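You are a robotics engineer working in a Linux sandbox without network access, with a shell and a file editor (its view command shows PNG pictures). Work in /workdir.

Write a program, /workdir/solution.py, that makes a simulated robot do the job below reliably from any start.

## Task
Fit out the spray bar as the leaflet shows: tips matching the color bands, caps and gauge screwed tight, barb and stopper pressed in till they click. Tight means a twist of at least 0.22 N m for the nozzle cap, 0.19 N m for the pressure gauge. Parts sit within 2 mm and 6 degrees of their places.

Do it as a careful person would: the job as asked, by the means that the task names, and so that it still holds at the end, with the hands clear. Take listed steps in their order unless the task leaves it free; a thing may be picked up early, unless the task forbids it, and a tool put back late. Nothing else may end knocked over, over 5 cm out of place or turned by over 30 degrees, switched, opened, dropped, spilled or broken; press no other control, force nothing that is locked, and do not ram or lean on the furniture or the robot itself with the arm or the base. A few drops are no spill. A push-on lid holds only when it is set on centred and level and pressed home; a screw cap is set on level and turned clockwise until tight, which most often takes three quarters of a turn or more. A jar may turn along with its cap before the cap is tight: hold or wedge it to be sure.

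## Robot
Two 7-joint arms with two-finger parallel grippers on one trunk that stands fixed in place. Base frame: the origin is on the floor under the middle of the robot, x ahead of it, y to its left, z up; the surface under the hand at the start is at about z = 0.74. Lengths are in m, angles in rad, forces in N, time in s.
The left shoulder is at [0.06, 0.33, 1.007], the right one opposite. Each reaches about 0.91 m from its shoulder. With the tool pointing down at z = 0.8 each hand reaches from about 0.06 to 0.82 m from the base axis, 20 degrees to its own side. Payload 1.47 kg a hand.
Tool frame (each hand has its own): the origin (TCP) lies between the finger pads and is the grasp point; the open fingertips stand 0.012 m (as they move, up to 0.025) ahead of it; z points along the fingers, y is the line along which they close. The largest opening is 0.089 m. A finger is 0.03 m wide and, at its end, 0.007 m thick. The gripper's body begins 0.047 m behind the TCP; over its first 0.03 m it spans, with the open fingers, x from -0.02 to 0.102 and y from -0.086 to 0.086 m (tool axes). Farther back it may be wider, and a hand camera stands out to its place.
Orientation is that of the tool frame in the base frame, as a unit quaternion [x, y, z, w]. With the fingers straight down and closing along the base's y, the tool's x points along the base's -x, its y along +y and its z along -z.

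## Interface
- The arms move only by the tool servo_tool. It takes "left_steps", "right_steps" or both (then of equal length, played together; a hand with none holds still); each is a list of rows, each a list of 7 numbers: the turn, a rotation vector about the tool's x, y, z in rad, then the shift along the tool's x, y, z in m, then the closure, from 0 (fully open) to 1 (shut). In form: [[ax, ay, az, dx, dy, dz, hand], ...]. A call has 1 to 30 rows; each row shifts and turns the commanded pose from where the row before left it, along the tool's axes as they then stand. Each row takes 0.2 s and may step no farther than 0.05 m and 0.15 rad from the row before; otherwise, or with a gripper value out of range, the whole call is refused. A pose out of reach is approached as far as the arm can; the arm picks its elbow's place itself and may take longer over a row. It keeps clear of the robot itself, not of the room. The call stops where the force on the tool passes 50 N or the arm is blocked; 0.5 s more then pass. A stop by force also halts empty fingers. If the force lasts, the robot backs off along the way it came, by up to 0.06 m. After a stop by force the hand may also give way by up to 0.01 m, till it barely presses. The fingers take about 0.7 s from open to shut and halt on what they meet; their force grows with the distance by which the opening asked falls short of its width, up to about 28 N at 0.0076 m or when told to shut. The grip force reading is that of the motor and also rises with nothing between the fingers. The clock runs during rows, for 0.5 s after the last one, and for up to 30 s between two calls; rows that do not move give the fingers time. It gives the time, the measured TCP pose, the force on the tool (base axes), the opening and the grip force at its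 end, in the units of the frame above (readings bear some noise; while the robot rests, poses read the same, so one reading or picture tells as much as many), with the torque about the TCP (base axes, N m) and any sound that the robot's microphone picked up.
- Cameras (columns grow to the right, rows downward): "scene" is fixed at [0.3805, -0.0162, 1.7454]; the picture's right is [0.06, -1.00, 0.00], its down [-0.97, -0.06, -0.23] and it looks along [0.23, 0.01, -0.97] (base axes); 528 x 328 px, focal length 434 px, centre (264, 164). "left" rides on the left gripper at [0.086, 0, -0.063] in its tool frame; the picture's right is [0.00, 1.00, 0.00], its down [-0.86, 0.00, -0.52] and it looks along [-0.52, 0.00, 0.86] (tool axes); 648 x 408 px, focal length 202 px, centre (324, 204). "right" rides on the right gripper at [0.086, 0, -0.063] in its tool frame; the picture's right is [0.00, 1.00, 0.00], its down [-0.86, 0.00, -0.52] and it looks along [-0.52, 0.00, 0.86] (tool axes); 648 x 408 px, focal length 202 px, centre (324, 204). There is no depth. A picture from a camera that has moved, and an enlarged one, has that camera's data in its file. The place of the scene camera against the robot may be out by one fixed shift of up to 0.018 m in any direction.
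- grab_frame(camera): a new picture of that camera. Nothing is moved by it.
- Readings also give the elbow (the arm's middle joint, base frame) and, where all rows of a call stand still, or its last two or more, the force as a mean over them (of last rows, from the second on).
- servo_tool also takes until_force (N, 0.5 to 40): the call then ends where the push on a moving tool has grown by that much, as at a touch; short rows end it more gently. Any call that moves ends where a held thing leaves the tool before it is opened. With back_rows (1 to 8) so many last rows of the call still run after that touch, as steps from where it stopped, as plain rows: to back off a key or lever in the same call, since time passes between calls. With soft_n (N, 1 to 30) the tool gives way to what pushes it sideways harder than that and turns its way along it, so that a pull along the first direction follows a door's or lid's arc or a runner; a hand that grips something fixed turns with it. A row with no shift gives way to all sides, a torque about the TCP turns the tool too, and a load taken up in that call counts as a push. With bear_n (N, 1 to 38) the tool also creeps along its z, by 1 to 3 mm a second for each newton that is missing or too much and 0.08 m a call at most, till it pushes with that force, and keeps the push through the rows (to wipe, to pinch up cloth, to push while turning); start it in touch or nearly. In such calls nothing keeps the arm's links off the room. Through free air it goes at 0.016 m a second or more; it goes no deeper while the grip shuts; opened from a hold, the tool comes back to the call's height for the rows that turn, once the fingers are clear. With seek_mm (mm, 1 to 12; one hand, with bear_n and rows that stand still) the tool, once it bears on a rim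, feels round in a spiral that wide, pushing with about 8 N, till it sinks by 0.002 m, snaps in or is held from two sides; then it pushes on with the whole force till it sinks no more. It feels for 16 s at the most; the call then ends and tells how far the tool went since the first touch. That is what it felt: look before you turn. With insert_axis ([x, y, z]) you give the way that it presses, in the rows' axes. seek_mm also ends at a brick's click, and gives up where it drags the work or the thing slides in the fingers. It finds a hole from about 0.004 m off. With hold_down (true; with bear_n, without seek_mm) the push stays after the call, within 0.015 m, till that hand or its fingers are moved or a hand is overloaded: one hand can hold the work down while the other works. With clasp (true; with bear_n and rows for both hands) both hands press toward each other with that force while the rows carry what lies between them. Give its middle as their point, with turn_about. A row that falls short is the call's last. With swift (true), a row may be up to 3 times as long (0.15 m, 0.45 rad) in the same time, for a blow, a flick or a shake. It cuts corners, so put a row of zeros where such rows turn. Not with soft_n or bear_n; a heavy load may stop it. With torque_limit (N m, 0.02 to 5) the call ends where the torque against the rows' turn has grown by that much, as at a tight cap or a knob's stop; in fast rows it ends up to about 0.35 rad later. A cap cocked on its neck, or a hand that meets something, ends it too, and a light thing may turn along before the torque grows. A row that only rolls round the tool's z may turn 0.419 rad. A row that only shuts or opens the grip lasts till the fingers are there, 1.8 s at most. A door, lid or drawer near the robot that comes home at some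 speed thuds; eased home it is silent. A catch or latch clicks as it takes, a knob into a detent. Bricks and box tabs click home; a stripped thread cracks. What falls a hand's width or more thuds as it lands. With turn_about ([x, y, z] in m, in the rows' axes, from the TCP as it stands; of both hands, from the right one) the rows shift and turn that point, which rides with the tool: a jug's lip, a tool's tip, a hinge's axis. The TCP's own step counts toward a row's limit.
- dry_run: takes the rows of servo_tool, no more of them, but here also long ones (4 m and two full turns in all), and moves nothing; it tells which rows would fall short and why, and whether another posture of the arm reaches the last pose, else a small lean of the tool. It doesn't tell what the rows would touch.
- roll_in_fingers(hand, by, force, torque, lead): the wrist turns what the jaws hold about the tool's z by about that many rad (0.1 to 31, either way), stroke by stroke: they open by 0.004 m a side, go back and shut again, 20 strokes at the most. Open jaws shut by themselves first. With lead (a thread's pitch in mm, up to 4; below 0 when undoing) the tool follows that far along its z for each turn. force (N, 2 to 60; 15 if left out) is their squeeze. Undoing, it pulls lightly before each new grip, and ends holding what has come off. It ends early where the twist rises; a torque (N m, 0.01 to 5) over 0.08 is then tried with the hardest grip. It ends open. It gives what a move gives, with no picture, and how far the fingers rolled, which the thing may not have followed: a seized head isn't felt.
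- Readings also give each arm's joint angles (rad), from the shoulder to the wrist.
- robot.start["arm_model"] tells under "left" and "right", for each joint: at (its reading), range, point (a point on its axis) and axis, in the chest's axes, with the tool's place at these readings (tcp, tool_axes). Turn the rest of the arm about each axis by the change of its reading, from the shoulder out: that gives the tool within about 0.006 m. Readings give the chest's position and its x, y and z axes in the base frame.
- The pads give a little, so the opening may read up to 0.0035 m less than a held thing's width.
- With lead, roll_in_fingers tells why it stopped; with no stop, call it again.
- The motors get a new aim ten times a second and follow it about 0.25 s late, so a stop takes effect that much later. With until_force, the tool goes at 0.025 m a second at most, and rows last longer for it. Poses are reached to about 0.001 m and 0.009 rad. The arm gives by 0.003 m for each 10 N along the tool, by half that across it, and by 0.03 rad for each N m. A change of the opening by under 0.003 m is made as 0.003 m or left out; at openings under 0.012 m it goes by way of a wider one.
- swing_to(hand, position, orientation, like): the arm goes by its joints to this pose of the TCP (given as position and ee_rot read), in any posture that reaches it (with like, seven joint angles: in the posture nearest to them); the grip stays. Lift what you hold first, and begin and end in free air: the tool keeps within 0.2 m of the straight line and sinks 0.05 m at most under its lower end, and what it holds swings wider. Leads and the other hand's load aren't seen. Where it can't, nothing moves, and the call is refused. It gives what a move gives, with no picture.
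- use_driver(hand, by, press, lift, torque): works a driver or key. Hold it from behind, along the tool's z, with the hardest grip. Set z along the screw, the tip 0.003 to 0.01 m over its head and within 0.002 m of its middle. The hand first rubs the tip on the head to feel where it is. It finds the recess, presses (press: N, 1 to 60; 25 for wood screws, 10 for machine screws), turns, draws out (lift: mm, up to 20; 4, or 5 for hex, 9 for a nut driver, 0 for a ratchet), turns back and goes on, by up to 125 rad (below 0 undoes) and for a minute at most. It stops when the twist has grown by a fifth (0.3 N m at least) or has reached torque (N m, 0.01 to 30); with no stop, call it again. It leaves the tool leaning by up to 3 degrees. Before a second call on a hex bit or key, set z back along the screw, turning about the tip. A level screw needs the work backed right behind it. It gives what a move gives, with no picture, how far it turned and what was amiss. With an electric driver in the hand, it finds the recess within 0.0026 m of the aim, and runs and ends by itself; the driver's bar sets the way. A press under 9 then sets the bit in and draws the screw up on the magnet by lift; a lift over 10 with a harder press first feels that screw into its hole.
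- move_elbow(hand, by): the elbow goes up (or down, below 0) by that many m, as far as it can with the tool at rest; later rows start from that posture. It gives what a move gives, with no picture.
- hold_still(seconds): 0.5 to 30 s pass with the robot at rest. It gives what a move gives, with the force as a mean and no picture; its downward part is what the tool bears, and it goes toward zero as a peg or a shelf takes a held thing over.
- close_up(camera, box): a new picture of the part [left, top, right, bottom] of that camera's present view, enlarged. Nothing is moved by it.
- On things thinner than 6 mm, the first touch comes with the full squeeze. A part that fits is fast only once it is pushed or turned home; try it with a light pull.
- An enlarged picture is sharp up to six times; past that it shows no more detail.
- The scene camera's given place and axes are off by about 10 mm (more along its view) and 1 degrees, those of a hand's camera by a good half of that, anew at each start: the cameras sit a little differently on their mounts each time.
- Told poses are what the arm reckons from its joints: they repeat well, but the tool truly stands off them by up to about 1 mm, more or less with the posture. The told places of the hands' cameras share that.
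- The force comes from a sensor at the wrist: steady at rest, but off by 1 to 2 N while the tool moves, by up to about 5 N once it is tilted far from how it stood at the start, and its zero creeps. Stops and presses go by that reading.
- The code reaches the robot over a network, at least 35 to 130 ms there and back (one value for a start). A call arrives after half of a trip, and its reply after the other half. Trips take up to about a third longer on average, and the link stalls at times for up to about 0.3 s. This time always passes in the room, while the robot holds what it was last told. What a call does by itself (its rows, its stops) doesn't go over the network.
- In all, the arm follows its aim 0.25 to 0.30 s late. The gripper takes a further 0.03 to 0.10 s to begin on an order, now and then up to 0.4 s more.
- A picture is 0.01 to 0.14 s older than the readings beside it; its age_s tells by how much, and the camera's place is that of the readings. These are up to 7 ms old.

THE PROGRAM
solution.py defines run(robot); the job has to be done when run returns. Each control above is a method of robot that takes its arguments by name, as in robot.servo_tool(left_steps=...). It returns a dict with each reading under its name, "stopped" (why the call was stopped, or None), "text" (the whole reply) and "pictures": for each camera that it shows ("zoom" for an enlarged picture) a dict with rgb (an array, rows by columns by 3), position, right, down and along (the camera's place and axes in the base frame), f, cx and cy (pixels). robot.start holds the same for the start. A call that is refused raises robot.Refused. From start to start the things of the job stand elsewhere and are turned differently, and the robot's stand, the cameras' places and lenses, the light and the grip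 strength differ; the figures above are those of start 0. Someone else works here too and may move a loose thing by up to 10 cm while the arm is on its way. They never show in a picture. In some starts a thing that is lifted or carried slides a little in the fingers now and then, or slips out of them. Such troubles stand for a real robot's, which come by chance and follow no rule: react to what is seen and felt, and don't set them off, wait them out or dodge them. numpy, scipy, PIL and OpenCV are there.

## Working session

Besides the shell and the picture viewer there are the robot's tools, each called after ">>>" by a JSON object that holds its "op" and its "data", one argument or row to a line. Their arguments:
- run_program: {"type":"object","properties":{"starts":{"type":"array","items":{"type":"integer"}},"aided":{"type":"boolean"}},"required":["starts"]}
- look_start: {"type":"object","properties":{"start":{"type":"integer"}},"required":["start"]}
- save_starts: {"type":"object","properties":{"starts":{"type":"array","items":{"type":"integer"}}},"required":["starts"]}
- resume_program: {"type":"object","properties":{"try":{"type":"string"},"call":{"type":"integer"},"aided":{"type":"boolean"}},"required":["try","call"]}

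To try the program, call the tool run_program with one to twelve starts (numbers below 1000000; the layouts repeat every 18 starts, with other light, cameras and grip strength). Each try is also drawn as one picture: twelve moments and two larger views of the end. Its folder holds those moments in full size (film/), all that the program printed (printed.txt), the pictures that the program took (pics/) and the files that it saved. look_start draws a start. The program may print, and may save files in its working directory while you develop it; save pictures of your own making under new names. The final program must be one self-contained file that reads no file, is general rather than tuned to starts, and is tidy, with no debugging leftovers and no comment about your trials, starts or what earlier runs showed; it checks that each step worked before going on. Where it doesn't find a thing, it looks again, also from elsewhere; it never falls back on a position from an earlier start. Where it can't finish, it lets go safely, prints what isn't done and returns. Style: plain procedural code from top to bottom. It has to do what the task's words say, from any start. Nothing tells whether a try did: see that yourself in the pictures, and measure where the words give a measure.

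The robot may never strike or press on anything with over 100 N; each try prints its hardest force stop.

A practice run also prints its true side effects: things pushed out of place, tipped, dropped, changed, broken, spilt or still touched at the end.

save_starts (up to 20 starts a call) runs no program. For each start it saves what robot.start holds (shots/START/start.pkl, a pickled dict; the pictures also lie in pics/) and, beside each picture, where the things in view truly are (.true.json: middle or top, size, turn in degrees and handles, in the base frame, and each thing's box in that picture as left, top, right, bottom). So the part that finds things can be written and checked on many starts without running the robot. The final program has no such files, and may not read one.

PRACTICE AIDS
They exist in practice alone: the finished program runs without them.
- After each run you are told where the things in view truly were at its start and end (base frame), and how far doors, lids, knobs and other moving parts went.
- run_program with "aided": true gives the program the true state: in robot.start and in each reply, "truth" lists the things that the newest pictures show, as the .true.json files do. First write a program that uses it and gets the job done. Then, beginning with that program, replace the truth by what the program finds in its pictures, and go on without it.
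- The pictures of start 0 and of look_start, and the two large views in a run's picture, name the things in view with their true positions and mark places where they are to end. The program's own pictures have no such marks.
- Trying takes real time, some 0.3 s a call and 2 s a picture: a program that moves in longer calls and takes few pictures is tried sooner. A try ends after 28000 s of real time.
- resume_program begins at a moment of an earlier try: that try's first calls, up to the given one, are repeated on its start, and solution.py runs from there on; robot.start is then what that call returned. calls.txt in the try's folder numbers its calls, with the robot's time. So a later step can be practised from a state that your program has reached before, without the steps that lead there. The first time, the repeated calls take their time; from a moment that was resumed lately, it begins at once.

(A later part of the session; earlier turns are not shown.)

```bash
cd /workdir; cat dev/src/b_vision.py | head -c 29000
```

```text
# ---------------------------------------------------------------- shapes and colours

RING = np.array([level(turn) for turn in np.linspace(0, 2 * np.pi, 36, endpoint=False)])


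def drum(bottom, top, radius, top_radius=None):
    """Corner points of a round piece; sizes in mm."""
    return np.r_[RING * radius + UP * bottom, RING * (top_radius or radius) + UP * top] * MM


def block(xs, ys, zs):
    """Corner points of a box; limits in mm."""
    return np.array([(x, y, z) for x in xs for y in ys for z in zs]) * MM


# Limits on (log red/green, log blue/green, log brightness), each taken against the table's:
# three weights, the least sum, and the sum's margin in a plain case.
COLOURS = {
    "yellow": [(0, -1, 0, 0.21, 0.35), (-1, -1, 0, 0.09, 0.15), (1, 0, 0, -0.12, 0.15)],
    "wood": [(0, -1, 0, 0.3, 0.25), (1, 0, 0, 0.12, 0.12)],
    "orange": [(1, 0.3, 0, 0.33, 0.2), (0, -1, 0, 0.27, 0.2), (1, 1, 0, -0.12, 0.15)],
    "red": [(1, 0, 0, 0.45, 0.45), (0, 1, 0, -0.33, 0.12), (1, -2, 0, 0.3, 0.3)],
    "green": [(-1, -1, 0, 0.45, 0.45), (-1, 0, 0, 0.1, 0.2)],
    "blue": [(-1, 1, 0, 0.28, 0.28), (0, 1, 0, 0.1, 0.15)],
    "purple": [(1, 1, 0, 0.4, 0.4), (0, 1, 0, 0.15, 0.15), (1, 0, 0, 0.1, 0.15)],
    "black": [(0.7, -0.7, -1, 0.28, 0.25), (1, 0, 0, -0.04, 0.06), (-1, 0, 0, -0.4, 0.1), (0, 1, 0, -0.35, 0.1)],
    "metal": [(1, -1, 0.3, 0.08, 0.25)],
    "paper": [(0, 0.4, 1, 0.05, 0.2), (0, 1, 0, -0.45, 0.1), (1, -1, 0, 0.12, 0.08)],
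    "white": [(1.2, -1.2, 1, 0.28, 0.3), (0, 1, 0, -0.5, 0.1), (1, -1, 0, 0.08, 0.08), (-1, 0, 0, -0.45, 0.1)],
}

# Per kind: its colour, the pieces in that colour, its other pieces, and the tilts at which it rests,
# the usual one first.  Heights count from the end that goes in first.
TIP = [drum(0, 4, 9.2), drum(4, 18, 6.5), drum(18, 20, 6.5, 4.5)]
KINDS = {
    "strainer": ("yellow", [drum(23.8, 26.5, 9.15), drum(0, 2.45, 4.6, 6.2)], [drum(2.45, 23.8, 6.15)], (0, 83, 180)),
    "gasket": ("orange", [drum(0, 4, 9.15)], [], (0, 36)),
    "green tip": ("green", TIP, [], (0, 101, 180)),
    "yellow tip": ("yellow", TIP, [], (0, 101, 180)),
    "blue tip": ("blue", TIP, [], (0, 101, 180)),
    "red tip": ("red", TIP, [], (0, 101, 180)),
    "cap": ("black", [drum(0, 17, 16.6)], [], (0, 180, 90)),
    "gauge": ("white", [drum(43, 44.5, 24.3), drum(21.5, 22, 24)], [drum(22.5, 44, 24.9), drum(12, 22.5, 7.9), drum(0, 12, 5.8)], (0, 90, 50, 180)),
    "barb": ("white", [drum(0.4, 34, 7.9), drum(14, 26, 13)] + [drum(low, low + 8, 9.2, 7.6) for low in (34, 42, 50)], [], (97, 0)),
    "stopper": ("purple", [drum(0, 12.5, 5.9), drum(12.5, 26.5, 11.8), drum(26.5, 28, 11.8, 10.3)], [], (90, 65, 0, 180)),
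    "peg rack": ("wood", [block((-16, 16), (-97.5, 97.5), (0, 6))], [], (0,)),
    "strainer rack": ("wood", [block((-16.5, 16.5), (-100, 100), (0, 12))], [], (0,)),
    "fitting rack": ("wood", [block((-20, 20), (-82.5, 82.5), (0, 15))], [], (0,)),
    "nozzle": ("bore", [drum(-1, -1, 9.55)], [], ()),
    "inlet": ("bore", [drum(-1.2, -1.2, 8.2)], [], ()),
    "gauge port": ("bore", [drum(-1.2, -1.2, 6.85)], [], ()),
    "flush port": ("bore", [drum(-1.2, -1.2, 6.2)], [], ()),
}
HOLES = {"gasket": drum(0, 4, 4.7)}
LOOSE, RACKS = tuple(KINDS)[:10], tuple(KINDS)[10:13]
PEG_PLACES = (-0.075, -0.025, 0.025, 0.075)
PEG = [drum(6, 15, 7), drum(15, 19, 4)]
BANDS = ("green", "yellow", "blue", "red")

# The bar's ports: kind, place along the bar and height of the rim over the table, in mm.
PORTS = [("inlet", 220, 61), ("gauge port", 150, 61), ("nozzle", 75, 80), ("nozzle", 0, 80), ("nozzle", -75, 80),
         ("nozzle", -150, 80), ("flush port", -215, 61)]
STANDS = (-112.5, 112.5)
BAR = ([block((-13, 13), (-246, 246), (13, 33)), block((-9, 9), (-246, 246), (33, 39))]
       + [block((-44, 44), (y - 11, y + 11), (0, 9)) for y in STANDS]
       + [block((-19, 19), (y - 9, y + 9), (9, 49)) for y in STANDS]
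       + [drum(9, 13, 6) + np.array([x, y, 0]) * MM for x in (-32, 32) for y in STANDS]
       + [block((-17, 17), (y - 17, y + 17), (9, 43)) for _, y, _ in PORTS]
       + [drum(43, rim, 13.3) + np.array([0, y, 0]) * MM for _, y, rim in PORTS])


def placed(thing, pieces):
    return [thing["foot"] + piece @ thing["axes"].T for piece in pieces]


def solid(thing):
    return placed(thing, KINDS[thing["kind"]][1] + KINDS[thing["kind"]][2])


def radius_of(kind):
    return max(piece[:, 0].max() for piece in KINDS[kind][1] + KINDS[kind][2])


def middle(thing):
    points = np.concatenate(solid(thing))
    heights = (points - thing["foot"]) @ thing["axes"][:, 2]
    return thing["foot"] + thing["axes"][:, 2] * (heights.min() + heights.max()) / 2


def resting(kind, tilt, heading, floor):
    """A thing of that kind over the origin, tilted toward the heading and touching the floor."""
    thing = {"kind": kind, "foot": np.zeros(3), "axes": Rotation.from_euler("yz", [tilt, heading]).as_matrix()}
    thing["foot"] = UP * (floor - np.concatenate(solid(thing))[:, 2].min())
    return thing


def gripper_pieces(gap):
    """The gripper's boxes in the tool frame; the two finger plates come first."""
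    face, tip = gap / 2 / MM, fingertip(gap) / MM
    fingers = [((-15.5, 15.5), (0, 7), (-42, -0.5)), ((-9, 9), (7, 12.5), (-42, -6)), ((-16, 16), (0, 20), (-75, -40)),
               ((-8, 8), (15, 38), (-80, -48)), ((-8, 8), (15, min(58, 88 - face)), (-90, -60))]
    return ([block(xs, side * (face + np.array(ys)), tip + np.array(zs)) for xs, ys, zs in fingers for side in (-1, 1)]
            + [block((-20, 22), (-52, 52), (-77, -47)), block((-29, 29), (-52, 52), (-100, -77)),
               block((-38, 38), (-52, 52), (-160, -100)), block((-58, -33), (-16, 16), (-118, -83)),
               block((22, 112), (-16, 16), (-100, -57)), block((-50, 50), (-50, 50), (-300, -160))])


def chroma(rgb):
    logs = np.log(rgb + 6)
    return np.stack([logs[..., 0] - logs[..., 1], logs[..., 2] - logs[..., 1]], -1)


def tones(view):
    """Hue and brightness of each pixel against the table's."""
    if "tones" not in view:
        glare = (view["rgb"][..., :2].min(2) > 252) * np.clip((240 - view["rgb"][..., 2]) / 20, 0, 1)
        rgb = cv2.GaussianBlur(view["rgb"] + glare[..., None] * np.float32([64, 64, 0]), (0, 0), 0.6)
        hue, light = chroma(rgb), np.log(rgb + 6).mean(2)
        table = arms[view["hand"]]["table"]
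        for width in (0.12, 0.06):
            bare = (np.abs(hue - table).max(2) < width) & (light > 3.7)
            table = np.median(hue[bare], 0) if bare.mean() > 0.03 else table
        usual = np.median(light[bare]) if bare.any() else np.median(light)
        bare = (bare & (np.abs(light - usual) < 0.35)).astype(np.float32)
        lit, share = (cv2.blur(cv2.blur(image, (91, 91)), (91, 91)) for image in (bare * (light - usual), bare))
        view["tones"] = np.dstack([hue - table, light - usual - lit / (share + 0.05)]).astype(np.float32)
    return view["tones"]


def likeness(view, colour):
    """How well each pixel matches a colour: about 1 where it does, below 0 where it doesn't."""
    if colour not in view:
        limits = np.array(COLOURS[colour], np.float32)
        view[colour] = ((tones(view) @ limits[:, :3].T - limits[:, 3]) / limits[:, 4]).min(2)
    return view[colour]


def contrast(view, colour):
    """An image in which things of that colour stand out with true edges."""
    if (colour,) not in view:
        view[colour,] = tones(view) @ np.float32(COLOURS[colour][0][:3]) / COLOURS[colour][0][4]
    return view[colour,]


def covered(view, pieces):
    """The pixels that these pieces take up."""
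    mask = np.zeros(view["rgb"].shape[:2], np.uint8)
    for piece in pieces:
        if ((piece - view["eye"]) @ view["axes"][:, 2]).min() > 0.01:
            cv2.fillConvexPoly(mask, cv2.convexHull(project(view, piece).astype(np.int32)), 1)
    return mask > 0


def own_fingers(view):
    if "fingers" not in view:
        place, axes = view["tool"]
        mask = covered(view, placed({"foot": place, "axes": axes}, gripper_pieces(view["opening"])[:10]))
        view["fingers"] = cv2.dilate(mask.astype(np.uint8), np.ones((7, 7), np.uint8)) > 0
    return view["fingers"]


def pixels_per_mm(view, point):
    return view["f"] * MM / ((point - view["eye"]) @ view["axes"][:, 2])


# ---------------------------------------------------------------- fitting shapes to pictures

def outline(view, pieces, plain=()):
    """Points on the outline of some convex pieces, and the outline's normals in the picture.

    The plain pieces have no outline of their own; they only hide what lies behind them.
    """
    hulls, points, normals, owners = [], [], [], []
    for number, piece in enumerate(list(pieces) + list(plain)):
        corners = cv2.convexHull(project(view, piece).astype(np.float32), returnPoints=False)[:, 0]
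        loop = piece[np.r_[corners, corners[0]]]
        flat = project(view, loop)
        sides = np.diff(flat, axis=0)
        facing = unit(np.column_stack([sides[:, 1], -sides[:, 0]]) + 1e-12)
        way = np.r_[0, np.cumsum(np.linalg.norm(sides, axis=1))]
        stops = np.arange(0.5, way[-1], max(1.0, way[-1] / 150, pixels_per_mm(view, piece[0])))
        hulls.append((facing, (facing * flat[:-1]).sum(1), np.linalg.norm(piece.mean(0) - view["eye"])))
        points.append(np.column_stack([np.interp(stops, way, column) for column in loop.T]))
        normals.append(facing[np.searchsorted(way, stops) - 1])
        owners.append(np.full(len(stops), number))
    points, normals, owners = np.concatenate(points), np.concatenate(normals), np.concatenate(owners)
    beside, depths = project(view, points) + normals, np.array([hull[2] for hull in hulls])[owners]
    free = (owners < len(pieces)) & in_picture(view, beside, 3) & (sample(own_fingers(view), beside) == 0)
    for number, (facing, limits, depth) in enumerate(hulls):
        if number < len(pieces):
            free &= (owners == number) | ((beside @ facing.T - limits).max(1) > 0)
        else:
            free &= (depths < depth) | (((beside - 4 * normals) @ facing.T - limits).max(1) > 0)
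    return points[free], normals[free]


def on_its_side(thing):
    return abs(thing["axes"][2, 2]) < 0.75


def aspect(view, thing):
    """The colour by which a thing is told, the pieces that show in it, and those that only hide them.

    A gauge shows its dial or its back.  On its side it shows its stem and the middle of its case,
    whose polished flanks mirror the table.
    """
    colour, (shown, plain) = KINDS[thing["kind"]][0], (placed(thing, pieces) for pieces in KINDS[thing["kind"]][1:3])
    if thing["kind"] != "gauge":
        return colour, shown, plain
    if on_its_side(thing):
        return "metal", placed(thing, [drum(22.5, 44, 22.5)]) + plain[1:], []
    return colour, [min(shown, key=lambda face: np.linalg.norm(face.mean(0) - view["eye"]))], plain


def outline_of(view, thing):
    """A thing's outline, with that of any hole through it."""
    points, normals = outline(view, *aspect(view, thing)[1:])
    rims = placed(thing, np.split(HOLES[thing["kind"]], 2)) if thing["kind"] in HOLES else []
    for rim, other in zip(rims, rims[::-1]):
        pixels, beyond = project(view, rim), project(view, other)
        shown = np.array([inside(pixel, beyond) > 0 for pixel in pixels]) & (sample(own_fingers(view), pixels) == 0)
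        points, normals = np.r_[points, rim[shown]], np.r_[normals, unit(pixels.mean(0) - pixels[shown])]
    return points, normals


def looks_hollow(view, cap):
    """Whether the upper end of a standing cap shows its dark inner wall rather than its even top."""
    top = cap["foot"] + UP * max(0, 17 * MM * cap["axes"][2, 2])
    light = sample(tones(view)[..., 2], project(view, top + RING[:, None] * np.linspace(9.5, 14.5, 11)[:, None] * MM))
    return np.median(np.ptp(light, axis=1))


def fit(view, thing, freedom, reaches):
    """Move a thing till its outline lies on the picture's edges, and note from 0 to 1 how well it does.

    Each row of freedom is a shift and a turn by which the thing may well be off; reaches are in mm.
    """
    colour = aspect(view, thing)[0]
    image, thing, freedom = contrast(view, colour), dict(thing), np.array(freedom)
    total, stiff = np.zeros(len(freedom)), 3 * np.eye(len(freedom))
    on_its_mesh = thing["kind"] == "strainer" and on_its_side(thing)
    for reach in reaches:
        pivot = np.concatenate(aspect(view, thing)[1]).mean(0)
        scale = pixels_per_mm(view, pivot)
        edges = outline(view, solid(thing)) if on_its_mesh else outline_of(view, thing)
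        rows, misses = edge_equations(view, image, *edges, pivot, max(1.5, reach * scale), 0.05)
        step = robust_step(rows @ freedom.T, misses, stiff, -stiff @ total, max(0.5, reach * scale / 5))
        total += step
        move = step @ freedom
        turn = Rotation.from_rotvec(move[3:]).as_matrix()
        thing.update(foot=pivot + move[:3] + turn @ (thing["foot"] - pivot), axes=turn @ thing["axes"])
    points, normals = outline_of(view, thing)
    if len(points) < 12:
        return dict(thing, match=0.0)
    pixels = project(view, points)
    misses, steepness = find_edges(image, pixels, normals, max(2.0, 1.5 * scale))
    filled = sample(likeness(view, colour), pixels - max(1.5, scale) * normals) > 0
    return dict(thing, match=float(np.mean(filled * (steepness > 0.06) / (1 + (misses / max(1.0, 0.7 * scale)) ** 2))))


def shift(way, size):
    return np.r_[np.array(way) * size, 0, 0, 0]


def twist(way, size):
    return np.r_[0, 0, 0, np.array(way) * size]


ON_A_FLOOR = [shift((1, 0, 0), 0.02), shift((0, 1, 0), 0.02), twist(UP, 0.7)]


def pegs():
    return [{"foot": rack["foot"] + rack["axes"][:, 1] * along, "axes": rack["axes"]}
            for rack in world["racks"] if rack["kind"] == "peg rack" for along in PEG_PLACES]


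def floor_at(place):
    """Height of the table or rack under a place."""
    for rack in world["racks"]:
        size = KINDS[rack["kind"]][1][0].max(0)
        if (np.abs((place - rack["foot"]) @ rack["axes"])[:2] < size[:2]).all():
            return TABLE + size[2]
    return TABLE


def ways_to_rest(view, kind, pixel, heading):
    """The poses in which a thing of that kind could show at this pixel, the usual ones first."""
    spot = on_plane(view, pixel, TABLE + 0.012)
    floor = TABLE if kind in RACKS else floor_at(spot)
    if kind == "gasket":
        peg = min(pegs(), key=lambda peg: across(peg["foot"], spot), default=None)
        away = across(peg["foot"], spot) if peg else 1.0
        poses = [(0, 0, TABLE + 0.015)] * (away < 0.007) + [(0, 0, floor)] * (away > 0.0135)
        if 0.007 <= away < 0.0165:
            poses.append((36 * DEG, np.arctan2(*(spot - peg["foot"])[1::-1]), floor))
        groups = [poses]
    elif kind in RACKS:
        groups = [[(0, heading + np.pi / 2, floor)]]
    else:
        turns = 2 if kind == "barb" else 8
        groups = [[(tilt * DEG, heading + 2 * np.pi * turn / turns, floor) for turn in range(turns if tilt % 180 else 1)]
                  for tilt in KINDS[kind][3]]
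    for group in groups:
        things = [resting(kind, *pose) for pose in group]
        for thing in things:
            thing["foot"] = thing["foot"] + spot * (1, 1, 0)
            centre = aspect(view, thing)[1][0].mean(0) if KINDS[kind][2] else middle(thing)
            thing["foot"] = thing["foot"] + on_plane(view, pixel, centre[2]) - centre
        yield things


def blobs(view, mask, least, most):
    """Middle pixel and heading of the long side for each patch whose area, in square mm, is in range."""
    count, labels, stats, centres = cv2.connectedComponentsWithStats(mask.astype(np.uint8))
    for label in range(1, count):
        spot = on_plane(view, centres[label], TABLE)
        area = stats[label, cv2.CC_STAT_AREA] / pixels_per_mm(view, spot) ** 2
        if least < area < most and 0.27 < spot[0] < 0.98 and abs(spot[1]) < 0.62:
            ground = on_plane(view, np.argwhere(labels == label)[::3, ::-1], TABLE)[:, :2]
            long_side = np.linalg.eigh(np.cov(ground.T))[1][:, 1]
            yield centres[label] + 0.5, np.arctan2(long_side[1], long_side[0])


def cores(view, mask, radius):
    """What stays of a mask's patches, their holes filled, when that many mm are pared off."""
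    filled = np.zeros(mask.shape, np.uint8)
    cv2.drawContours(filled, cv2.findContours(mask.astype(np.uint8), cv2.RETR_EXTERNAL, cv2.CHAIN_APPROX_SIMPLE)[0], -1, 1, -1)
    scale = pixels_per_mm(view, on_plane(view, np.array(mask.shape[::-1]) / 2, TABLE))
    return cv2.distanceTransform(filled, cv2.DIST_L2, 5) > radius * scale


def find(view, kind, hidden):
    """The poses in which things of a kind would explain what the view shows outside the hidden pixels."""
    colour, pieces = KINDS[kind][:2]
    mask = (likeness(view, colour) > 0) & ~hidden
    if kind in RACKS:
        spots = list(blobs(view, cores(view, mask, 3), 3000, 10000))
    else:
        pare = {"cap": 11, "gauge": 8, "barb": 3, "gasket": 0, "strainer": 1}.get(kind, 2)
        spots = list(blobs(view, cores(view, mask, pare), 15, 2500 if colour in ("white", "black") else 900))
    if kind == "gauge":
        spots += blobs(view, cores(view, (likeness(view, "metal") > 0.4) & ~hidden, 8), 100, 1500)
    found = []
    for pixel, heading in spots:
        for rank, things in enumerate(ways_to_rest(view, kind, pixel, heading)):
            tries = [fit(view, thing, ON_A_FLOOR, (7, 4, 2, 1.2)) for thing in things]
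            for thing in sorted(tries, key=lambda thing: -thing["match"])[:2]:
                if thing["match"] > 0.3 and in_picture(view, project(view, np.concatenate(placed(thing, pieces))), 2).all():
                    sight = unit(view["eye"] - thing["foot"])[2] * pixels_per_mm(view, thing["foot"]) ** 0.25
                    found.append(dict(thing, rank=rank, worth=thing["match"] * sight, view=view, pixel=pixel))
            if any(thing["match"] > 0.8 for thing in tries):
                break
    return found


def inside(point, points):
    """How far a point lies inside the hull of some points in the plane."""
    return cv2.pointPolygonTest(cv2.convexHull(points.astype(np.float32)), (point[0], point[1]), True)


def overlap(thing, other):
    """Whether a thing's middle lies on or right beside another thing, seen from above."""
    return inside(middle(thing), np.concatenate(solid(other))[:, :2]) > -0.65 * radius_of(thing["kind"])


def best_of(things):
    """The things whose place on the table and in the picture no better seen one takes."""
    kept = []
    for thing in sorted(things, key=lambda thing: -thing["worth"]):
        view, pixel = thing.pop("view"), thing.pop("pixel")
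        if not any(overlap(thing, other) or inside(pixel, project(view, np.concatenate(solid(other)))) > 0 for other in kept):
            kept.append(thing)
    return kept


# ---------------------------------------------------------------- what stands on the table

GRID = np.stack(np.meshgrid(np.arange(0.3, 1.0, 0.002), np.arange(-0.62, 0.62, 0.002), [0.0], indexing="ij"), -1)[:, :, 0]


def from_above(view, image, height):
    """An image laid out on the grid, and the cells that the view holds."""
    pixels = project(view, GRID + UP * height)
    return sample(image, pixels), in_picture(view, pixels, 2)


def leaflet_pixels(view):
    """The pixels of any wide sheet of paper."""
    paper = cv2.morphologyEx((likeness(view, "paper") > 0).astype(np.uint8), cv2.MORPH_CLOSE, np.ones((5, 5), np.uint8))
    mask = np.zeros(paper.shape, np.uint8)
    for contour in cv2.findContours(paper, cv2.RETR_EXTERNAL, cv2.CHAIN_APPROX_SIMPLE)[0]:
        ground = on_plane(view, contour[:, 0], TABLE)
        if cv2.contourArea(ground[:, :2].astype(np.float32)) > 0.006 and ground[:, 0].mean() > 0.75 > 1.3 * abs(ground[:, 1].mean()):
            cv2.fillConvexPoly(mask, cv2.convexHull(contour), 1)
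    return mask > 0


def find_leaflet(views):
    """Slabs that step back and up over the leaning leaflet."""
    hides, shows = np.zeros((2,) + GRID.shape[:2], bool)
    for view in views:
        paper, seen = from_above(view, leaflet_pixels(view).astype(np.float32), TABLE)
        hides |= seen & (paper > 0.5)
        shows |= seen & (paper < 0.5) & (from_above(view, np.abs(tones(view)[..., :2]).max(2), TABLE)[0] < 0.07)
    cells = GRID[cv2.morphologyEx((hides & ~shows).astype(np.uint8), cv2.MORPH_OPEN, np.ones((3, 3), np.uint8)) > 0]
    if not len(cells):
        return []
    rim = cells[cv2.convexHull(cells[:, :2].astype(np.float32), returnPoints=False)[:, 0]]
    return [np.r_[rim + (0.014 * step, 0, TABLE + 0.045 * step), rim + (0.014 * step, 0, TABLE + 0.045 * (step + 1))]
            for step in range(7)]


def find_racks(views):
    """The wooden racks; the one for the gaskets has pegs where the other has dark holes."""
    racks = []
    for view in views:
        for rack in [rack for kind in RACKS for rack in find(view, kind, leaflet_pixels(view))]:
            spots = [drum(10, 10, 4) + np.array([0, along, 0]) for along in PEG_PLACES]
            top, holes = (np.median(tones(view)[covered(view, placed(rack, pieces)), 2]) for pieces in (KINDS[rack["kind"]][1], spots))
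            holed = holes < top - 0.55
            racks.append(rack if rack["kind"] == "fitting rack" else dict(rack, kind="strainer rack" if holed else "peg rack"))
    racks = best_of(racks)
    return [rack for number, rack in enumerate(racks) if rack["kind"] not in [other["kind"] for other in racks[:number]]]


def band_colours(views, bar):
    """How much of each band colour shows around the neck of each nozzle."""
    shares = np.zeros((4, len(BANDS)))
    for view in views:
        for row, (_, along, _) in enumerate(PORTS[2:6]):
            neck = covered(view, placed(bar, [drum(43, 55, 17) + np.array([0, along, 0]) * MM]))
            shares[row] += [(likeness(view, colour)[neck] > 0).sum() for colour in BANDS]
    return shares


def fit_bar(views, bar):
    """The bar shifted to where its bores show darkest within their rims, with that score."""
    shifts = np.array([(x, y, 0) for x in range(-18, 19, 2) for y in range(-8, 9, 2)]) * MM
    scores = np.zeros(len(shifts))
    for view in views:
        for kind, along, rim in PORTS:
            centre = bar["foot"] + (bar["axes"][:, 1] * along + UP * rim) * MM
            if in_picture(view, project(view, centre), 30):
                for sign, radius in ((1, 11.5), (-1, radius_of(kind) / MM - 2)):
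                    pixels = project(view, centre + shifts[:, None] + RING[::2] * radius * MM)
                    scores += sign * np.clip(sample(tones(view)[..., 2], pixels), -0.8, 0).mean(1)
    return dict(bar, foot=bar["foot"] + shifts[scores.argmax()], score=scores.max())


def find_stands(views):
    """The bar's middle and turn, by the red feet of its two stands; None if they don't show."""
    layers = [from_above(view, ((likeness(view, "red") > 0) & ~leaflet_pixels(view)).astype(np.float32), TABLE + 0.008)
              for view in views]
    red = sum(layer * seen for layer, seen in layers) / np.maximum(1, sum(seen for _, seen in layers))
    offsets = np.moveaxis(np.mgrid[-70:71, -70:71] * 2.0, 0, -1)
    tries = []
    for turn in np.arange(-90, 90, 3) * DEG:
        x, y = np.abs(offsets @ level(turn)[:2]), np.abs(np.abs(offsets @ level(turn + np.pi / 2)[:2]) - STANDS[1])
        feet, around = (20 < x) & (x < 44) & (y < 11), (20 < x) & (x < 52) & (y < 19)
        score = cv2.filter2D(red.astype(np.float32), -1, (1.5 * feet - 0.5 * around) / feet.sum(), borderType=cv2.BORDER_CONSTANT)
        tries.append((score.max(), turn, GRID[np.unravel_index(score.argmax(), score.shape)] + UP * TABLE))
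    score, turn, foot = max(tries, key=lambda entry: entry[0])
    return (foot, turn) if score > 0.2 else None


def find_ports(views, foot, turn):
    """The bar the right way round, and its ports with the colours of their bands; None if these don't show."""
    ends = [max((fit_bar(views, {"foot": foot, "axes": Rotation.from_euler("z", turn + half + off * DEG).as_matrix()})
                 for off in np.arange(-4, 4.1, 0.5)), key=lambda bar: bar["score"]) for half in (0, np.pi)]
    for bar in sorted(ends, key=lambda bar: -bar["score"]):
        shares = band_colours(views, bar)
        rows, colours = linear_sum_assignment(np.sqrt(shares), maximize=True)
        if shares[rows, colours].min() > 25:
            bands = [None, None] + [BANDS[colour] for colour in colours] + [None]
            return bar, [{"kind": kind, "band": band, "axes": bar["axes"], "holds": [],
                          "foot": bar["foot"] + (bar["axes"][:, 1] * along + UP * rim) * MM}
                         for band, (kind, along, rim) in zip(bands, PORTS)]
    return None


def fitted_pieces():
    """The bar with all that has been fitted to it."""
    return placed(world["bar"], BAR) + [piece for port in world["ports"] for part in port["holds"] for piece in solid(part)]


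def out_of_sight(view):
    """The pixels in which no loose part can show."""
    if "hidden" not in view:
        hidden = own_fingers(view) | leaflet_pixels(view) | covered(view, world["leaflet"][:1] + fitted_pieces())
        view["hidden"] = cv2.dilate(hidden.astype(np.uint8), np.ones((3, 3), np.uint8)) > 0
    return view["hidden"]


def in_plain_sight(view, part):
    pixels = project(view, np.concatenate(solid(part)))
    return in_picture(view, pixels, 8).all() and sample(out_of_sight(view), pixels).mean() < 0.25


def find_parts(views):
    """The loose parts that some views show; each is judged by all the views that have it in plain sight."""
    nearby = [shift((1, 0, 0), 0.002), shift((0, 1, 0), 0.002), twist(UP, 0.05)]
    parts = []
    for view in views:
        wood = cv2.dilate(covered(view, [solid(rack)[0] for rack in world["racks"]]).astype(np.uint8), np.ones((5, 5), np.uint8)) > 0
        wood &= tones(view)[..., 1] < -0.25
        for kind in LOOSE:
            for part in find(view, kind, out_of_sight(view) | (wood & (KINDS[kind][0] in ("yellow", "white")))):
                matches = [fit(other, part, nearby, (2.5, 1.2))["match"] for other in views
                           if other is not view and in_plain_sight(other, part)]
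                agreed = (part["match"] + sum(matches) + 0.2) / (len(matches) + 1.4) - 0.08 * part["rank"] ** 0.5
                if agreed > 0.33:
                    parts.append(dict(part, agreed=agreed, worth=agreed + 0.1 * part["worth"] + 6 * radius_of(kind)))
    return best_of(parts)
```

```bash
cd /workdir; cat dev/src/c_plan.py dev/src/d_look.py
```

```text
# ---------------------------------------------------------------- choosing how to take and place a part

# Per kind, in mm: how deep its foot ends under the port's rim, and how far over its foot the fingers
# must stay to let it in.
SEATS = {"strainer": (33.3, 17), "gasket": (6.7, -1), "tip": (2.7, 5.5), "cap": (12.5, 1), "gauge": (10, 16),
         "barb": (14, 15), "stopper": (12.5, 7)}
# Per kind: the tilts at which it may be let go on the table, each with the tilt that it then takes.
RELEASES = {"strainer": ((0, 0), (83, 83)), "gasket": ((0, 0), (30, 0)), "tip": ((0, 0), (28, 0), (101, 101)),
            "cap": ((0, 0), (35, 0), (90, 90)), "gauge": ((0, 0), (50, 50), (90, 90)), "barb": ((0, 0), (97, 97)),
            "stopper": ((0, 0), (90, 90))}
SCREWED = ("cap", "gauge")
JAW_ROOM = 6 * MM
MARGINS = (0, 2, 4, 7)
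HEADINGS = np.arange(-180, 180, 10) * DEG


def seat_of(kind):
    return np.array(SEATS[kind.split()[-1]]) * MM


def grips_for(kind):
    """The sound ways to hold a kind of part between the pads.

    Each has the tool's lean while the part is upright, the part's foot in the tool frame, the width
    held, how well the pads cover it, and the height of the fingers' lowest corner over the foot.
    """
    known = world.setdefault("grips", {})
    if kind not in known:
        pieces = [(np.abs(piece[:, 0]).max(), piece[:, 2].min(), piece[:, 2].max())
                  for piece in KINDS[kind][1] + KINDS[kind][2]]
        grid = np.meshgrid(np.arange(-180, 180, 5) * DEG, np.arange(-28, 29, 2) * MM, np.arange(-45.5, 50) * MM)
        lean, ahead, lowest = (values.reshape(-1, 1) for values in grid)
        high = lowest + finger_drop(lean, fingertip(2 * radius_of(kind)))
        width, cover, tip = np.zeros((3, len(lean)))

        def depth(s, h, end):
            x, z = (s - ahead) * np.cos(lean) + (h - high) * np.sin(lean), (s - ahead) * np.sin(lean) - (h - high) * np.cos(lean)
            return np.minimum(0.015 - np.abs(x), np.minimum(end - 0.001 - z, z - end + 0.037))

        for radius, bottom, top in sorted(pieces, key=lambda piece: (piece[0], piece[2] - piece[1])):
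            end = fingertip(2 * radius)
            section = np.meshgrid(np.linspace(-radius, radius, 7), (bottom, top))
            touched = (depth(section[0].ravel(), section[1].ravel(), end) > -1.5 * MM).any(1)
            held = np.clip(depth(0, np.linspace(bottom, top, 7)[1:-1], end) / min(3 * MM, 0.3 * (top - bottom) + 1e-9), 0, 1).mean(1)
            touched |= held > 0
            width[touched], tip[touched] = 2 * radius, end
            cover[touched] = held[touched] * (top - bottom > 2.5 * MM)
        lean, ahead, high = lean[:, 0], ahead[:, 0], high[:, 0]
        foot = np.column_stack([-ahead * np.cos(lean) - high * np.sin(lean), 0 * lean, high * np.cos(lean) - ahead * np.sin(lean)])
        grips = {"lean": lean, "foot": foot, "width": width, "cover": cover, "tip": tip, "ahead": ahead,
                 "lowest": high - finger_drop(lean, tip)}
        known[kind] = {name: values[cover > 0.2] for name, values in grips.items()}
    return known[kind]


def finger_drop(lean, tip):
    """How far the fingers' lowest corner lies under the TCP."""
    return (tip - 0.5 * MM) * np.cos(lean) + 15.5 * MM * np.abs(np.sin(lean))


def skin(piece, spacing):
    """Points all over a box."""
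    low, high = piece.min(0), piece.max(0)
    points = np.stack(np.meshgrid(*[np.linspace(a, b, int((b - a) / spacing) + 2) for a, b in zip(low, high)]), -1).reshape(-1, 3)
    return points[(np.isclose(points, low) | np.isclose(points, high)).any(1)]


def gripper_points(width):
    """Points on the fingers, shut on that width and opened, and points on the rest of the hand."""
    known = world.setdefault("skins", {})
    if width not in known:
        opened = gripper_pieces(width + JAW_ROOM)
        known[width] = (np.concatenate([skin(piece, 0.004) for piece in opened[:4] + gripper_pieces(width)[:2]]),
                        np.concatenate([skin(piece, 0.012) for piece in opened[4:]]))
    return known[width]


def obstacles(without):
    """The pieces of all that stands on the table, but for one loose part or one port's neck."""
    things = [thing for thing in world["racks"] + world["parts"] if thing is not without]
    pieces = [piece for thing in things for piece in solid(thing)]
    pieces += [piece for peg in pegs() if without is None or across(peg["foot"], without["foot"]) > 3 * MM for piece in placed(peg, PEG)]
    fitted = [piece for piece in fitted_pieces()
              if without is None or "holds" not in without or across(piece.mean(0), without["foot"]) > 0.01 or piece[:, 2].max() < TABLE + 0.05]
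    return pieces + fitted + world["leaflet"]


def height_maps(centre, pieces):
    """Heights around a place in cells of 1 mm, once for each of the margins."""
    corner = centre[:2] - 0.35
    heights = np.full((700, 700), TABLE, np.float32)
    for piece in sorted(pieces, key=lambda piece: piece[:, 2].max()):
        cells = np.round((piece[:, 1::-1] - corner[::-1]) / MM).astype(np.int32)
        cv2.fillConvexPoly(heights, cv2.convexHull(cells), float(piece[:, 2].max()))
    discs = [cv2.getStructuringElement(cv2.MORPH_ELLIPSE, (2 * margin + 1,) * 2) for margin in MARGINS]
    return corner, [cv2.dilate(heights, disc) for disc in discs]


def room_under(maps, margin, points):
    """For each set of points, the least height by which they clear what is under them."""
    corner, layers = maps
    cells = np.clip(np.round((points[..., :2] - corner) / MM).astype(int), 0, 699)
    return (points[..., 2] - layers[margin][cells[..., 0], cells[..., 1]]).min(-1)


def stances(thing):
    """The headings from which a thing can be held, each with the difference from its upright lean."""
    axis = thing["axes"][:, 2]
    tilt, heading = np.arccos(np.clip(axis[2], -1, 1)), np.arctan2(axis[1], axis[0])
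    if abs(axis[2]) > 0.995:
        return HEADINGS, np.full(len(HEADINGS), -tilt)
    return np.array([heading, heading + np.pi]), np.array([-tilt, tilt])


def can_stand(thing, grips, floor):
    """Which grips leave the tool at a workable lean with the fingers over the floor."""
    good = np.zeros(len(grips["lean"]), bool)
    for offset in set(stances(thing)[1]):
        lean = wrap(grips["lean"] + offset)
        height = thing["foot"][2] - grips["foot"][:, 0] * np.sin(lean) + grips["foot"][:, 2] * np.cos(lean)
        good |= (lean > -38 * DEG) & (lean < 68 * DEG) & (height - finger_drop(lean, grips["tip"]) > floor + 0.3 * MM)
    return good


def pose_costs(places, headings, leans, width, maps):
    """For each hand, what speaks against gripping something that wide in each of these tool poses."""
    axes = np.array([tool_axes(heading, lean) for heading, lean in zip(headings, leans)])
    fingers, body = (places[:, None] + points @ axes.transpose(0, 2, 1) for points in gripper_points(width))
    tight = [room_under(maps, margin, fingers) < 0.2 * MM for margin in range(4)]
    cost = (np.select(tight, [1e3, 5.0, 2.0, 0.7], 0.0) + np.interp(room_under(maps, 3, body), (0.002, 0.003, 0.012), (3, 1.5, 0))
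            + 1e3 * ((room_under(maps, 2, body) < 0.002) | (leans < -38 * DEG) | (leans > 68 * DEG)))
    costs = {}
    for hand in SIDE:
        wrists = wrist_places(hand, places, axes)
        under_wrist = wrists[:, None] + np.r_[RING[::3] * 0.04 - UP * 0.05, [-UP * 0.065]]
        far_out = np.abs(wrists[:, 1]) > np.maximum(0.53, np.abs(places[:, 1]) + 0.05)
        askew = np.abs(wrap(headings - outward(hand, places.mean(0))))
        costs[hand] = (cost + np.interp(stretch(hand, places, axes), (0.22, 0.24, 0.33, 0.4, 0.6, 0.637, 0.638), (1e3, 3, 1.2, 0, 0, 1.5, 1e3))
                       + 1e3 * (far_out | (room_under(maps, 3, under_wrist) < 0.008))
                       + 0.5 * askew + 2.0 * np.maximum(leans, 0) * np.sin(np.minimum(askew, np.pi / 2)) ** 2 * (leans > 0.6))
        for place, heading, lean in arms[hand]["failed"]:
            costs[hand] += 2.0 * ((np.linalg.norm(places - place, axis=1) < 0.02)
                                  & (np.abs(wrap(headings - heading)) + np.abs(leans - lean) < 16 * DEG))
    return costs


def stance_costs(thing, grip, maps):
    """The tool poses that hold a thing with that grip, and their costs."""
    headings, offsets = stances(thing)
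    leans = wrap(grip["lean"] + offsets)
    places = thing["foot"] - np.array([tool_axes(heading, lean) for heading, lean in zip(headings, leans)]) @ grip["foot"]
    return list(zip(places, headings, leans)), pose_costs(places, headings, leans, grip["width"], maps)


def stroke_around(costs, best):
    """How many heading steps are free on either side of the best one, up to 60 degrees."""
    return [next(step for step in range(1, 8) if step == 7 or costs[(best + way * step) % len(costs)] > 5) - 1 for way in (1, -1)]


def plan_move(part, goal, port=None, hands=tuple(SIDE)):
    """The best hand, grip and tool poses to bring a part to a goal pose, or None."""
    kind = part["kind"]
    grips = grips_for(kind)
    depth, least = seat_of(kind)
    usable = can_stand(part, grips, floor_at(middle(part))) & can_stand(goal, grips, TABLE)
    base = 4 * (1 - grips["cover"]) + np.abs(grips["ahead"]) / 0.03
    if port:
        usable &= (grips["lowest"] >= least) & (grips["lean"] > -1 * DEG)
        base = base + np.abs(grips["lean"] - 32 * DEG) / (20 * DEG) + (grips["lowest"] - least) / 0.02 * (kind not in ("strainer", "gasket"))
        base = base + np.maximum(0, least + 0.003 - grips["lowest"]) / 0.003 * (kind == "strainer")
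        base = base + np.maximum(0, grips["lean"] - 45 * DEG) / (6 * DEG) * (kind in SCREWED)
    else:
        base = base + np.abs(wrap(grips["lean"] + stances(part)[1][0])) / (90 * DEG)
    here, there = height_maps(part["foot"], obstacles(part)), height_maps(goal["foot"], obstacles(port or part))
    best, tried = {"cost": 15.0}, set()
    for index in np.flatnonzero(usable)[np.argsort(base[usable])]:
        grip = {name: values[index] for name, values in grips.items()}
        alike = (grip["lean"], round(grip["ahead"] / (0.004 if grip["cover"] > 0.6 else 0.002)), round(grip["lowest"] / 0.003))
        if base[index] >= best["cost"] or len(tried) > 900:
            break
        if alike in tried:
            continue
        tried.add(alike)
        picks, pick_costs = stance_costs(part, grip, here)
        if min(pick_costs[hand].min() for hand in hands) + base[index] >= best["cost"]:
            continue
        sunk = 0 if not port else depth if kind in SCREWED else min(depth, grip["lowest"] - 0.001)
        puts, put_costs = stance_costs(dict(goal, foot=goal["foot"] - UP * sunk), grip, there)
        for hand in hands:
            pick, put = pick_costs[hand].argmin(), put_costs[hand].argmin()
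            cost = base[index] + pick_costs[hand][pick] + put_costs[hand][put] + 0.5 * (hand != world["at work"])
            stroke = stroke_around(put_costs[hand], put) if port and kind in SCREWED else (6, 6)
            cost += np.interp(sum(stroke), (3, 4, 10), (1e3, 2, 0))
            if cost < best["cost"]:
                best = {"cost": cost, "hand": hand, "grip": grip, "pick": picks[pick], "put": puts[put],
                        "stroke": (puts[put][1] + stroke[0] * 10 * DEG, puts[put][1] - stroke[1] * 10 * DEG)}
    return best if "hand" in best else None


def plan_fitting(part, port):
    return plan_move(part, {"kind": part["kind"], "foot": port["foot"], "axes": np.eye(3)}, port)


def free_spots():
    """Three places on the bare table that both hands reach easily, the best first."""
    corner, layers = height_maps(np.array([0.5, 0.0]), obstacles(None))
    room = cv2.distanceTransform((layers[0] < TABLE + MM).astype(np.uint8), cv2.DIST_L2, 5) * MM
    spots = []
    for spot in np.mgrid[0.44:0.63:0.01, -0.26:0.27:0.01].reshape(2, -1).T:
        row, column = ((spot - corner) / MM).astype(int)
        spots.append((min(room[row, column], 0.08) - 0.15 * across(spot, (0.53, 0)), spot))
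    kept = []
    for _, spot in sorted(spots, key=lambda entry: -entry[0]):
        if len(kept) < 3 and all(across(spot, other) > 0.08 for other in kept):
            kept.append(spot)
    return kept


def rests_at(spot, kind):
    """Poses in which a part can be let go on a spot of the table, each with the pose in which it comes to rest."""
    for tilts in RELEASES[kind.split()[-1]]:
        for heading in np.array([0, 35, -35, 180, 145, -145]) * DEG if tilts[0] else (0,):
            poses = [resting(kind, tilt * DEG, heading, TABLE) for tilt in tilts]
            yield [dict(pose, foot=pose["foot"] + np.r_[spot - middle(pose)[:2], 0]) for pose in poses]


def plan_relay(part, port):
    """The best move to a free spot from which the part can be brought to its port, or None."""
    plans = []
    for spot in free_spots():
        for release, rest in rests_at(spot, part["kind"]):
            first = plan_move(part, release)
            if first:
                second = plan_fitting(rest, port)
                further = 15 + 5 * (abs(rest["axes"][2, 2] - part["axes"][2, 2]) < 0.1)
                plans.append(dict(first, rest=rest, cost=first["cost"] + (second["cost"] if second else further)))
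                if plans[-1]["cost"] < 4:
                    return plans[-1]
        if any(plan["cost"] < 8 for plan in plans):
            break
    return min(plans, key=lambda plan: plan["cost"], default=None)


def plan_tamping(port, top):
    """The hand and the pose that put the edge of the shut fingertips on a port's middle, that high over its rim."""
    headings, leans = (values.ravel() for values in np.meshgrid(HEADINGS[9:28], np.arange(30, 61, 5) * DEG))
    edge = (-14.5 * MM, 0, fingertip(0) - MM)
    places = port["foot"] + UP * top - np.array([tool_axes(*turn) @ edge for turn in zip(headings, leans)])
    costs = pose_costs(places, headings, leans, 0.0, height_maps(port["foot"], obstacles(port)))
    for hand in SIDE:
        costs[hand] += (leans - 30 * DEG) / (20 * DEG) + (hand != world["at work"]) + 0.6 * np.abs(wrap(headings - aim(world["at work"])[1]))
    hand = min(SIDE, key=lambda hand: costs[hand].min())
    best = costs[hand].argmin()
    return hand, (places[best], headings[best], leans[best])


def plan_pinch(part):
    """For a crowded part: any hold across its middle by which it can be carried to a free spot, or None."""
    centre, points, floor = middle(part), np.concatenate(solid(part)), floor_at(middle(part))
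    here, spot = height_maps(centre, obstacles(part)), np.r_[free_spots()[0], centre[2] + TABLE - floor]
    grid = np.meshgrid(np.arange(-30, 61, 5) * DEG, np.arange(-12, 13, 3) * MM, np.arange(2, 21, 3) * MM)
    leans, sideways, back = (values.ravel() for values in grid)
    best = {"cost": 14.0}
    for heading in np.arange(-90, 91, 10) * DEG:
        spread = (points - centre) @ level(heading + np.pi / 2)
        width = round(np.ptp(spread), 3)
        tip = fingertip(width)
        pinched = centre + level(heading + np.pi / 2) * (spread.max() + spread.min()) / 2
        places = pinched - np.array([tool_axes(heading, lean) @ (x, 0, tip - z) for lean, x, z in zip(leans, sideways, back)])
        over = places[:, 2] - finger_drop(leans, tip) > floor + 0.5 * MM
        if not over.any():
            continue
        edge = np.minimum(0.015 - np.abs(sideways), back)[over]
        costs = pose_costs(places[over], np.full(over.sum(), heading), leans[over], width, here)
        for hand in SIDE:
            cost = costs[hand] + np.interp(edge, (0.002, 0.008), (4, 0)) + np.abs(leans[over]) + width / 0.04
            if cost.min() < best["cost"]:
                index = np.flatnonzero(over)[cost.argmin()]
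                best = {"cost": cost.min(), "hand": hand, "pick": (places[index], heading, leans[index]),
                        "grip": {"width": width, "tip": tip, "loose": True}}
    if "hand" not in best:
        return None
    turn = np.clip(wrap(2 * (outward(best["hand"], spot) - stances(part)[0][0])) / 2, -1.2, 1.2) * (len(stances(part)[0]) == 2)
    put = orbit((best["pick"][0] + spot - centre, *best["pick"][1:]), spot, turn)
    spin = Rotation.from_rotvec(UP * turn).as_matrix()
    return dict(best, put=put, rest=dict(part, foot=spot + spin @ (part["foot"] - centre), axes=spin @ part["axes"]))


# ---------------------------------------------------------------- looking around

SURVEYS = ((0, 0), (-0.06, 0.07), (0.04, -0.08))


def put_to_work(hand):
    """One hand works at a time; the other waits at its side of the table."""
    if world["at work"] != hand:
        park(OTHER[hand])
        world["at work"] = hand
    for lean in (31 * DEG, 40 * DEG, 22 * DEG):
        if arms[hand]["calibrated"]:
            return
        travel(hand, (np.array([0.5 + lean / 10, 0.42 * SIDE[hand], 1.02]), 0.0, lean))
        arms[hand]["calibrated"] = calibrate(hand)


def hand_for(spot, wish):
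    """The hand to look at a spot with: the one wished for, unless the other is much better placed."""
    return min(SIDE, key=lambda hand: abs(across(spot, shoulder(hand)) - 0.56) + 2 * max(0, -SIDE[hand] * spot[1] - 0.17)
               - 0.16 * (hand == wish))


def look_down(hand, spot, height, heading, zoom, shift=(0, 0)):
    """A picture of a spot of the table from that high over it, or over a place beside it."""
    put_to_work(hand)
    eye = np.r_[spot[:2] + shift, TABLE + height]
    leans = np.array([14, 22, 30, 7, 0]) * DEG + 0.6 * np.arctan(max(0, -shift[0]) / height)
    poses = [(eye - tool_axes(heading, lean) @ CAMERA_PLACE, heading, lean) for lean in leans]
    pose = min(poses, key=lambda pose: max(0.18, abs(stretch(hand, pose[0], tool_axes(*pose[1:])) - 0.45)))
    travel(hand, within_reach(hand, pose))
    return view_of(hand, np.r_[spot[:2], TABLE], zoom)


def survey(shift):
    """Pictures of the whole table; they also tell each camera the table's hue."""
    spots = {"left": [(0.46, 0.3), (0.74, 0.3)], "right": [(0.46, -0.3), (0.74, -0.3), (0.74, 0.0), (0.46, 0.0)]}
    views = []
    for hand in (world["at work"], OTHER[world["at work"]]):
        own = [look_down(hand, np.array(spot), 0.38, 0.0, 1.7, shift) for spot in spots[hand]]
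        arms[hand]["table"] = np.median(np.concatenate([chroma(view["rgb"]).reshape(-1, 2) for view in own]), 0)
        views += own
    return views


def take_in_the_table():
    """Find the leaflet, the racks, the bar and the loose parts."""
    for shift in SURVEYS:
        views = survey(shift)
        stands = find_stands(views)
        if stands:
            front = look_down(world["at work"], stands[0], 0.3, 0.0, 1.7, (-0.2, shift[1]))
            found = find_ports(views + [front], *stands)
            world.update(leaflet=find_leaflet(views), racks=[])
            world["racks"] = find_racks(views)
            if found:
                world["bar"], world["ports"] = found
                world["parts"] = find_parts(views + [front])
                if pegs():
                    return
    if "bar" not in world:
        raise Trouble("the bar and its colour bands were not found")


def look_again(shift, spot):
    """Find the racks and the loose parts anew, with one more view of a spot."""
    hand = hand_for(spot, world["at work"])
    views = [look_down(hand, spot, 0.27, outward(hand, spot), 1.7, shift)] + survey(shift)
    racks = find_racks(views)
    world["racks"] = racks + [rack for rack in world["racks"] if rack["kind"] not in [new["kind"] for new in racks]]
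    world["parts"] = find_parts(views)


def look_closely(hand, part):
    """Bring what is known of a part and its neighbours up to date, by two views from close by."""
    spot = middle(part)
    aside = np.array([-0.05 * (spot[0] < world["bar"]["foot"][0]), 0.07 * SIDE[hand] * np.sign(0.3 - abs(spot[1]))])
    views = [look_down(hand, spot, 0.25, outward(hand, spot), 2.3, shift) for shift in (aside, (0, 0))]
    seen = [dict(new, close=across(middle(new), spot) < 0.1 and in_plain_sight(views[1], new) or overlap(new, part))
            for new in find_parts(views)]
    world["parts"] = seen + [old for old in world["parts"] if old is not part and not in_plain_sight(views[1], old)
                             and not any(overlap(old, new) for new in seen)]
    note("close", [(new["kind"], round(new["agreed"], 2)) for new in seen if across(middle(new), spot) < 0.015])
```

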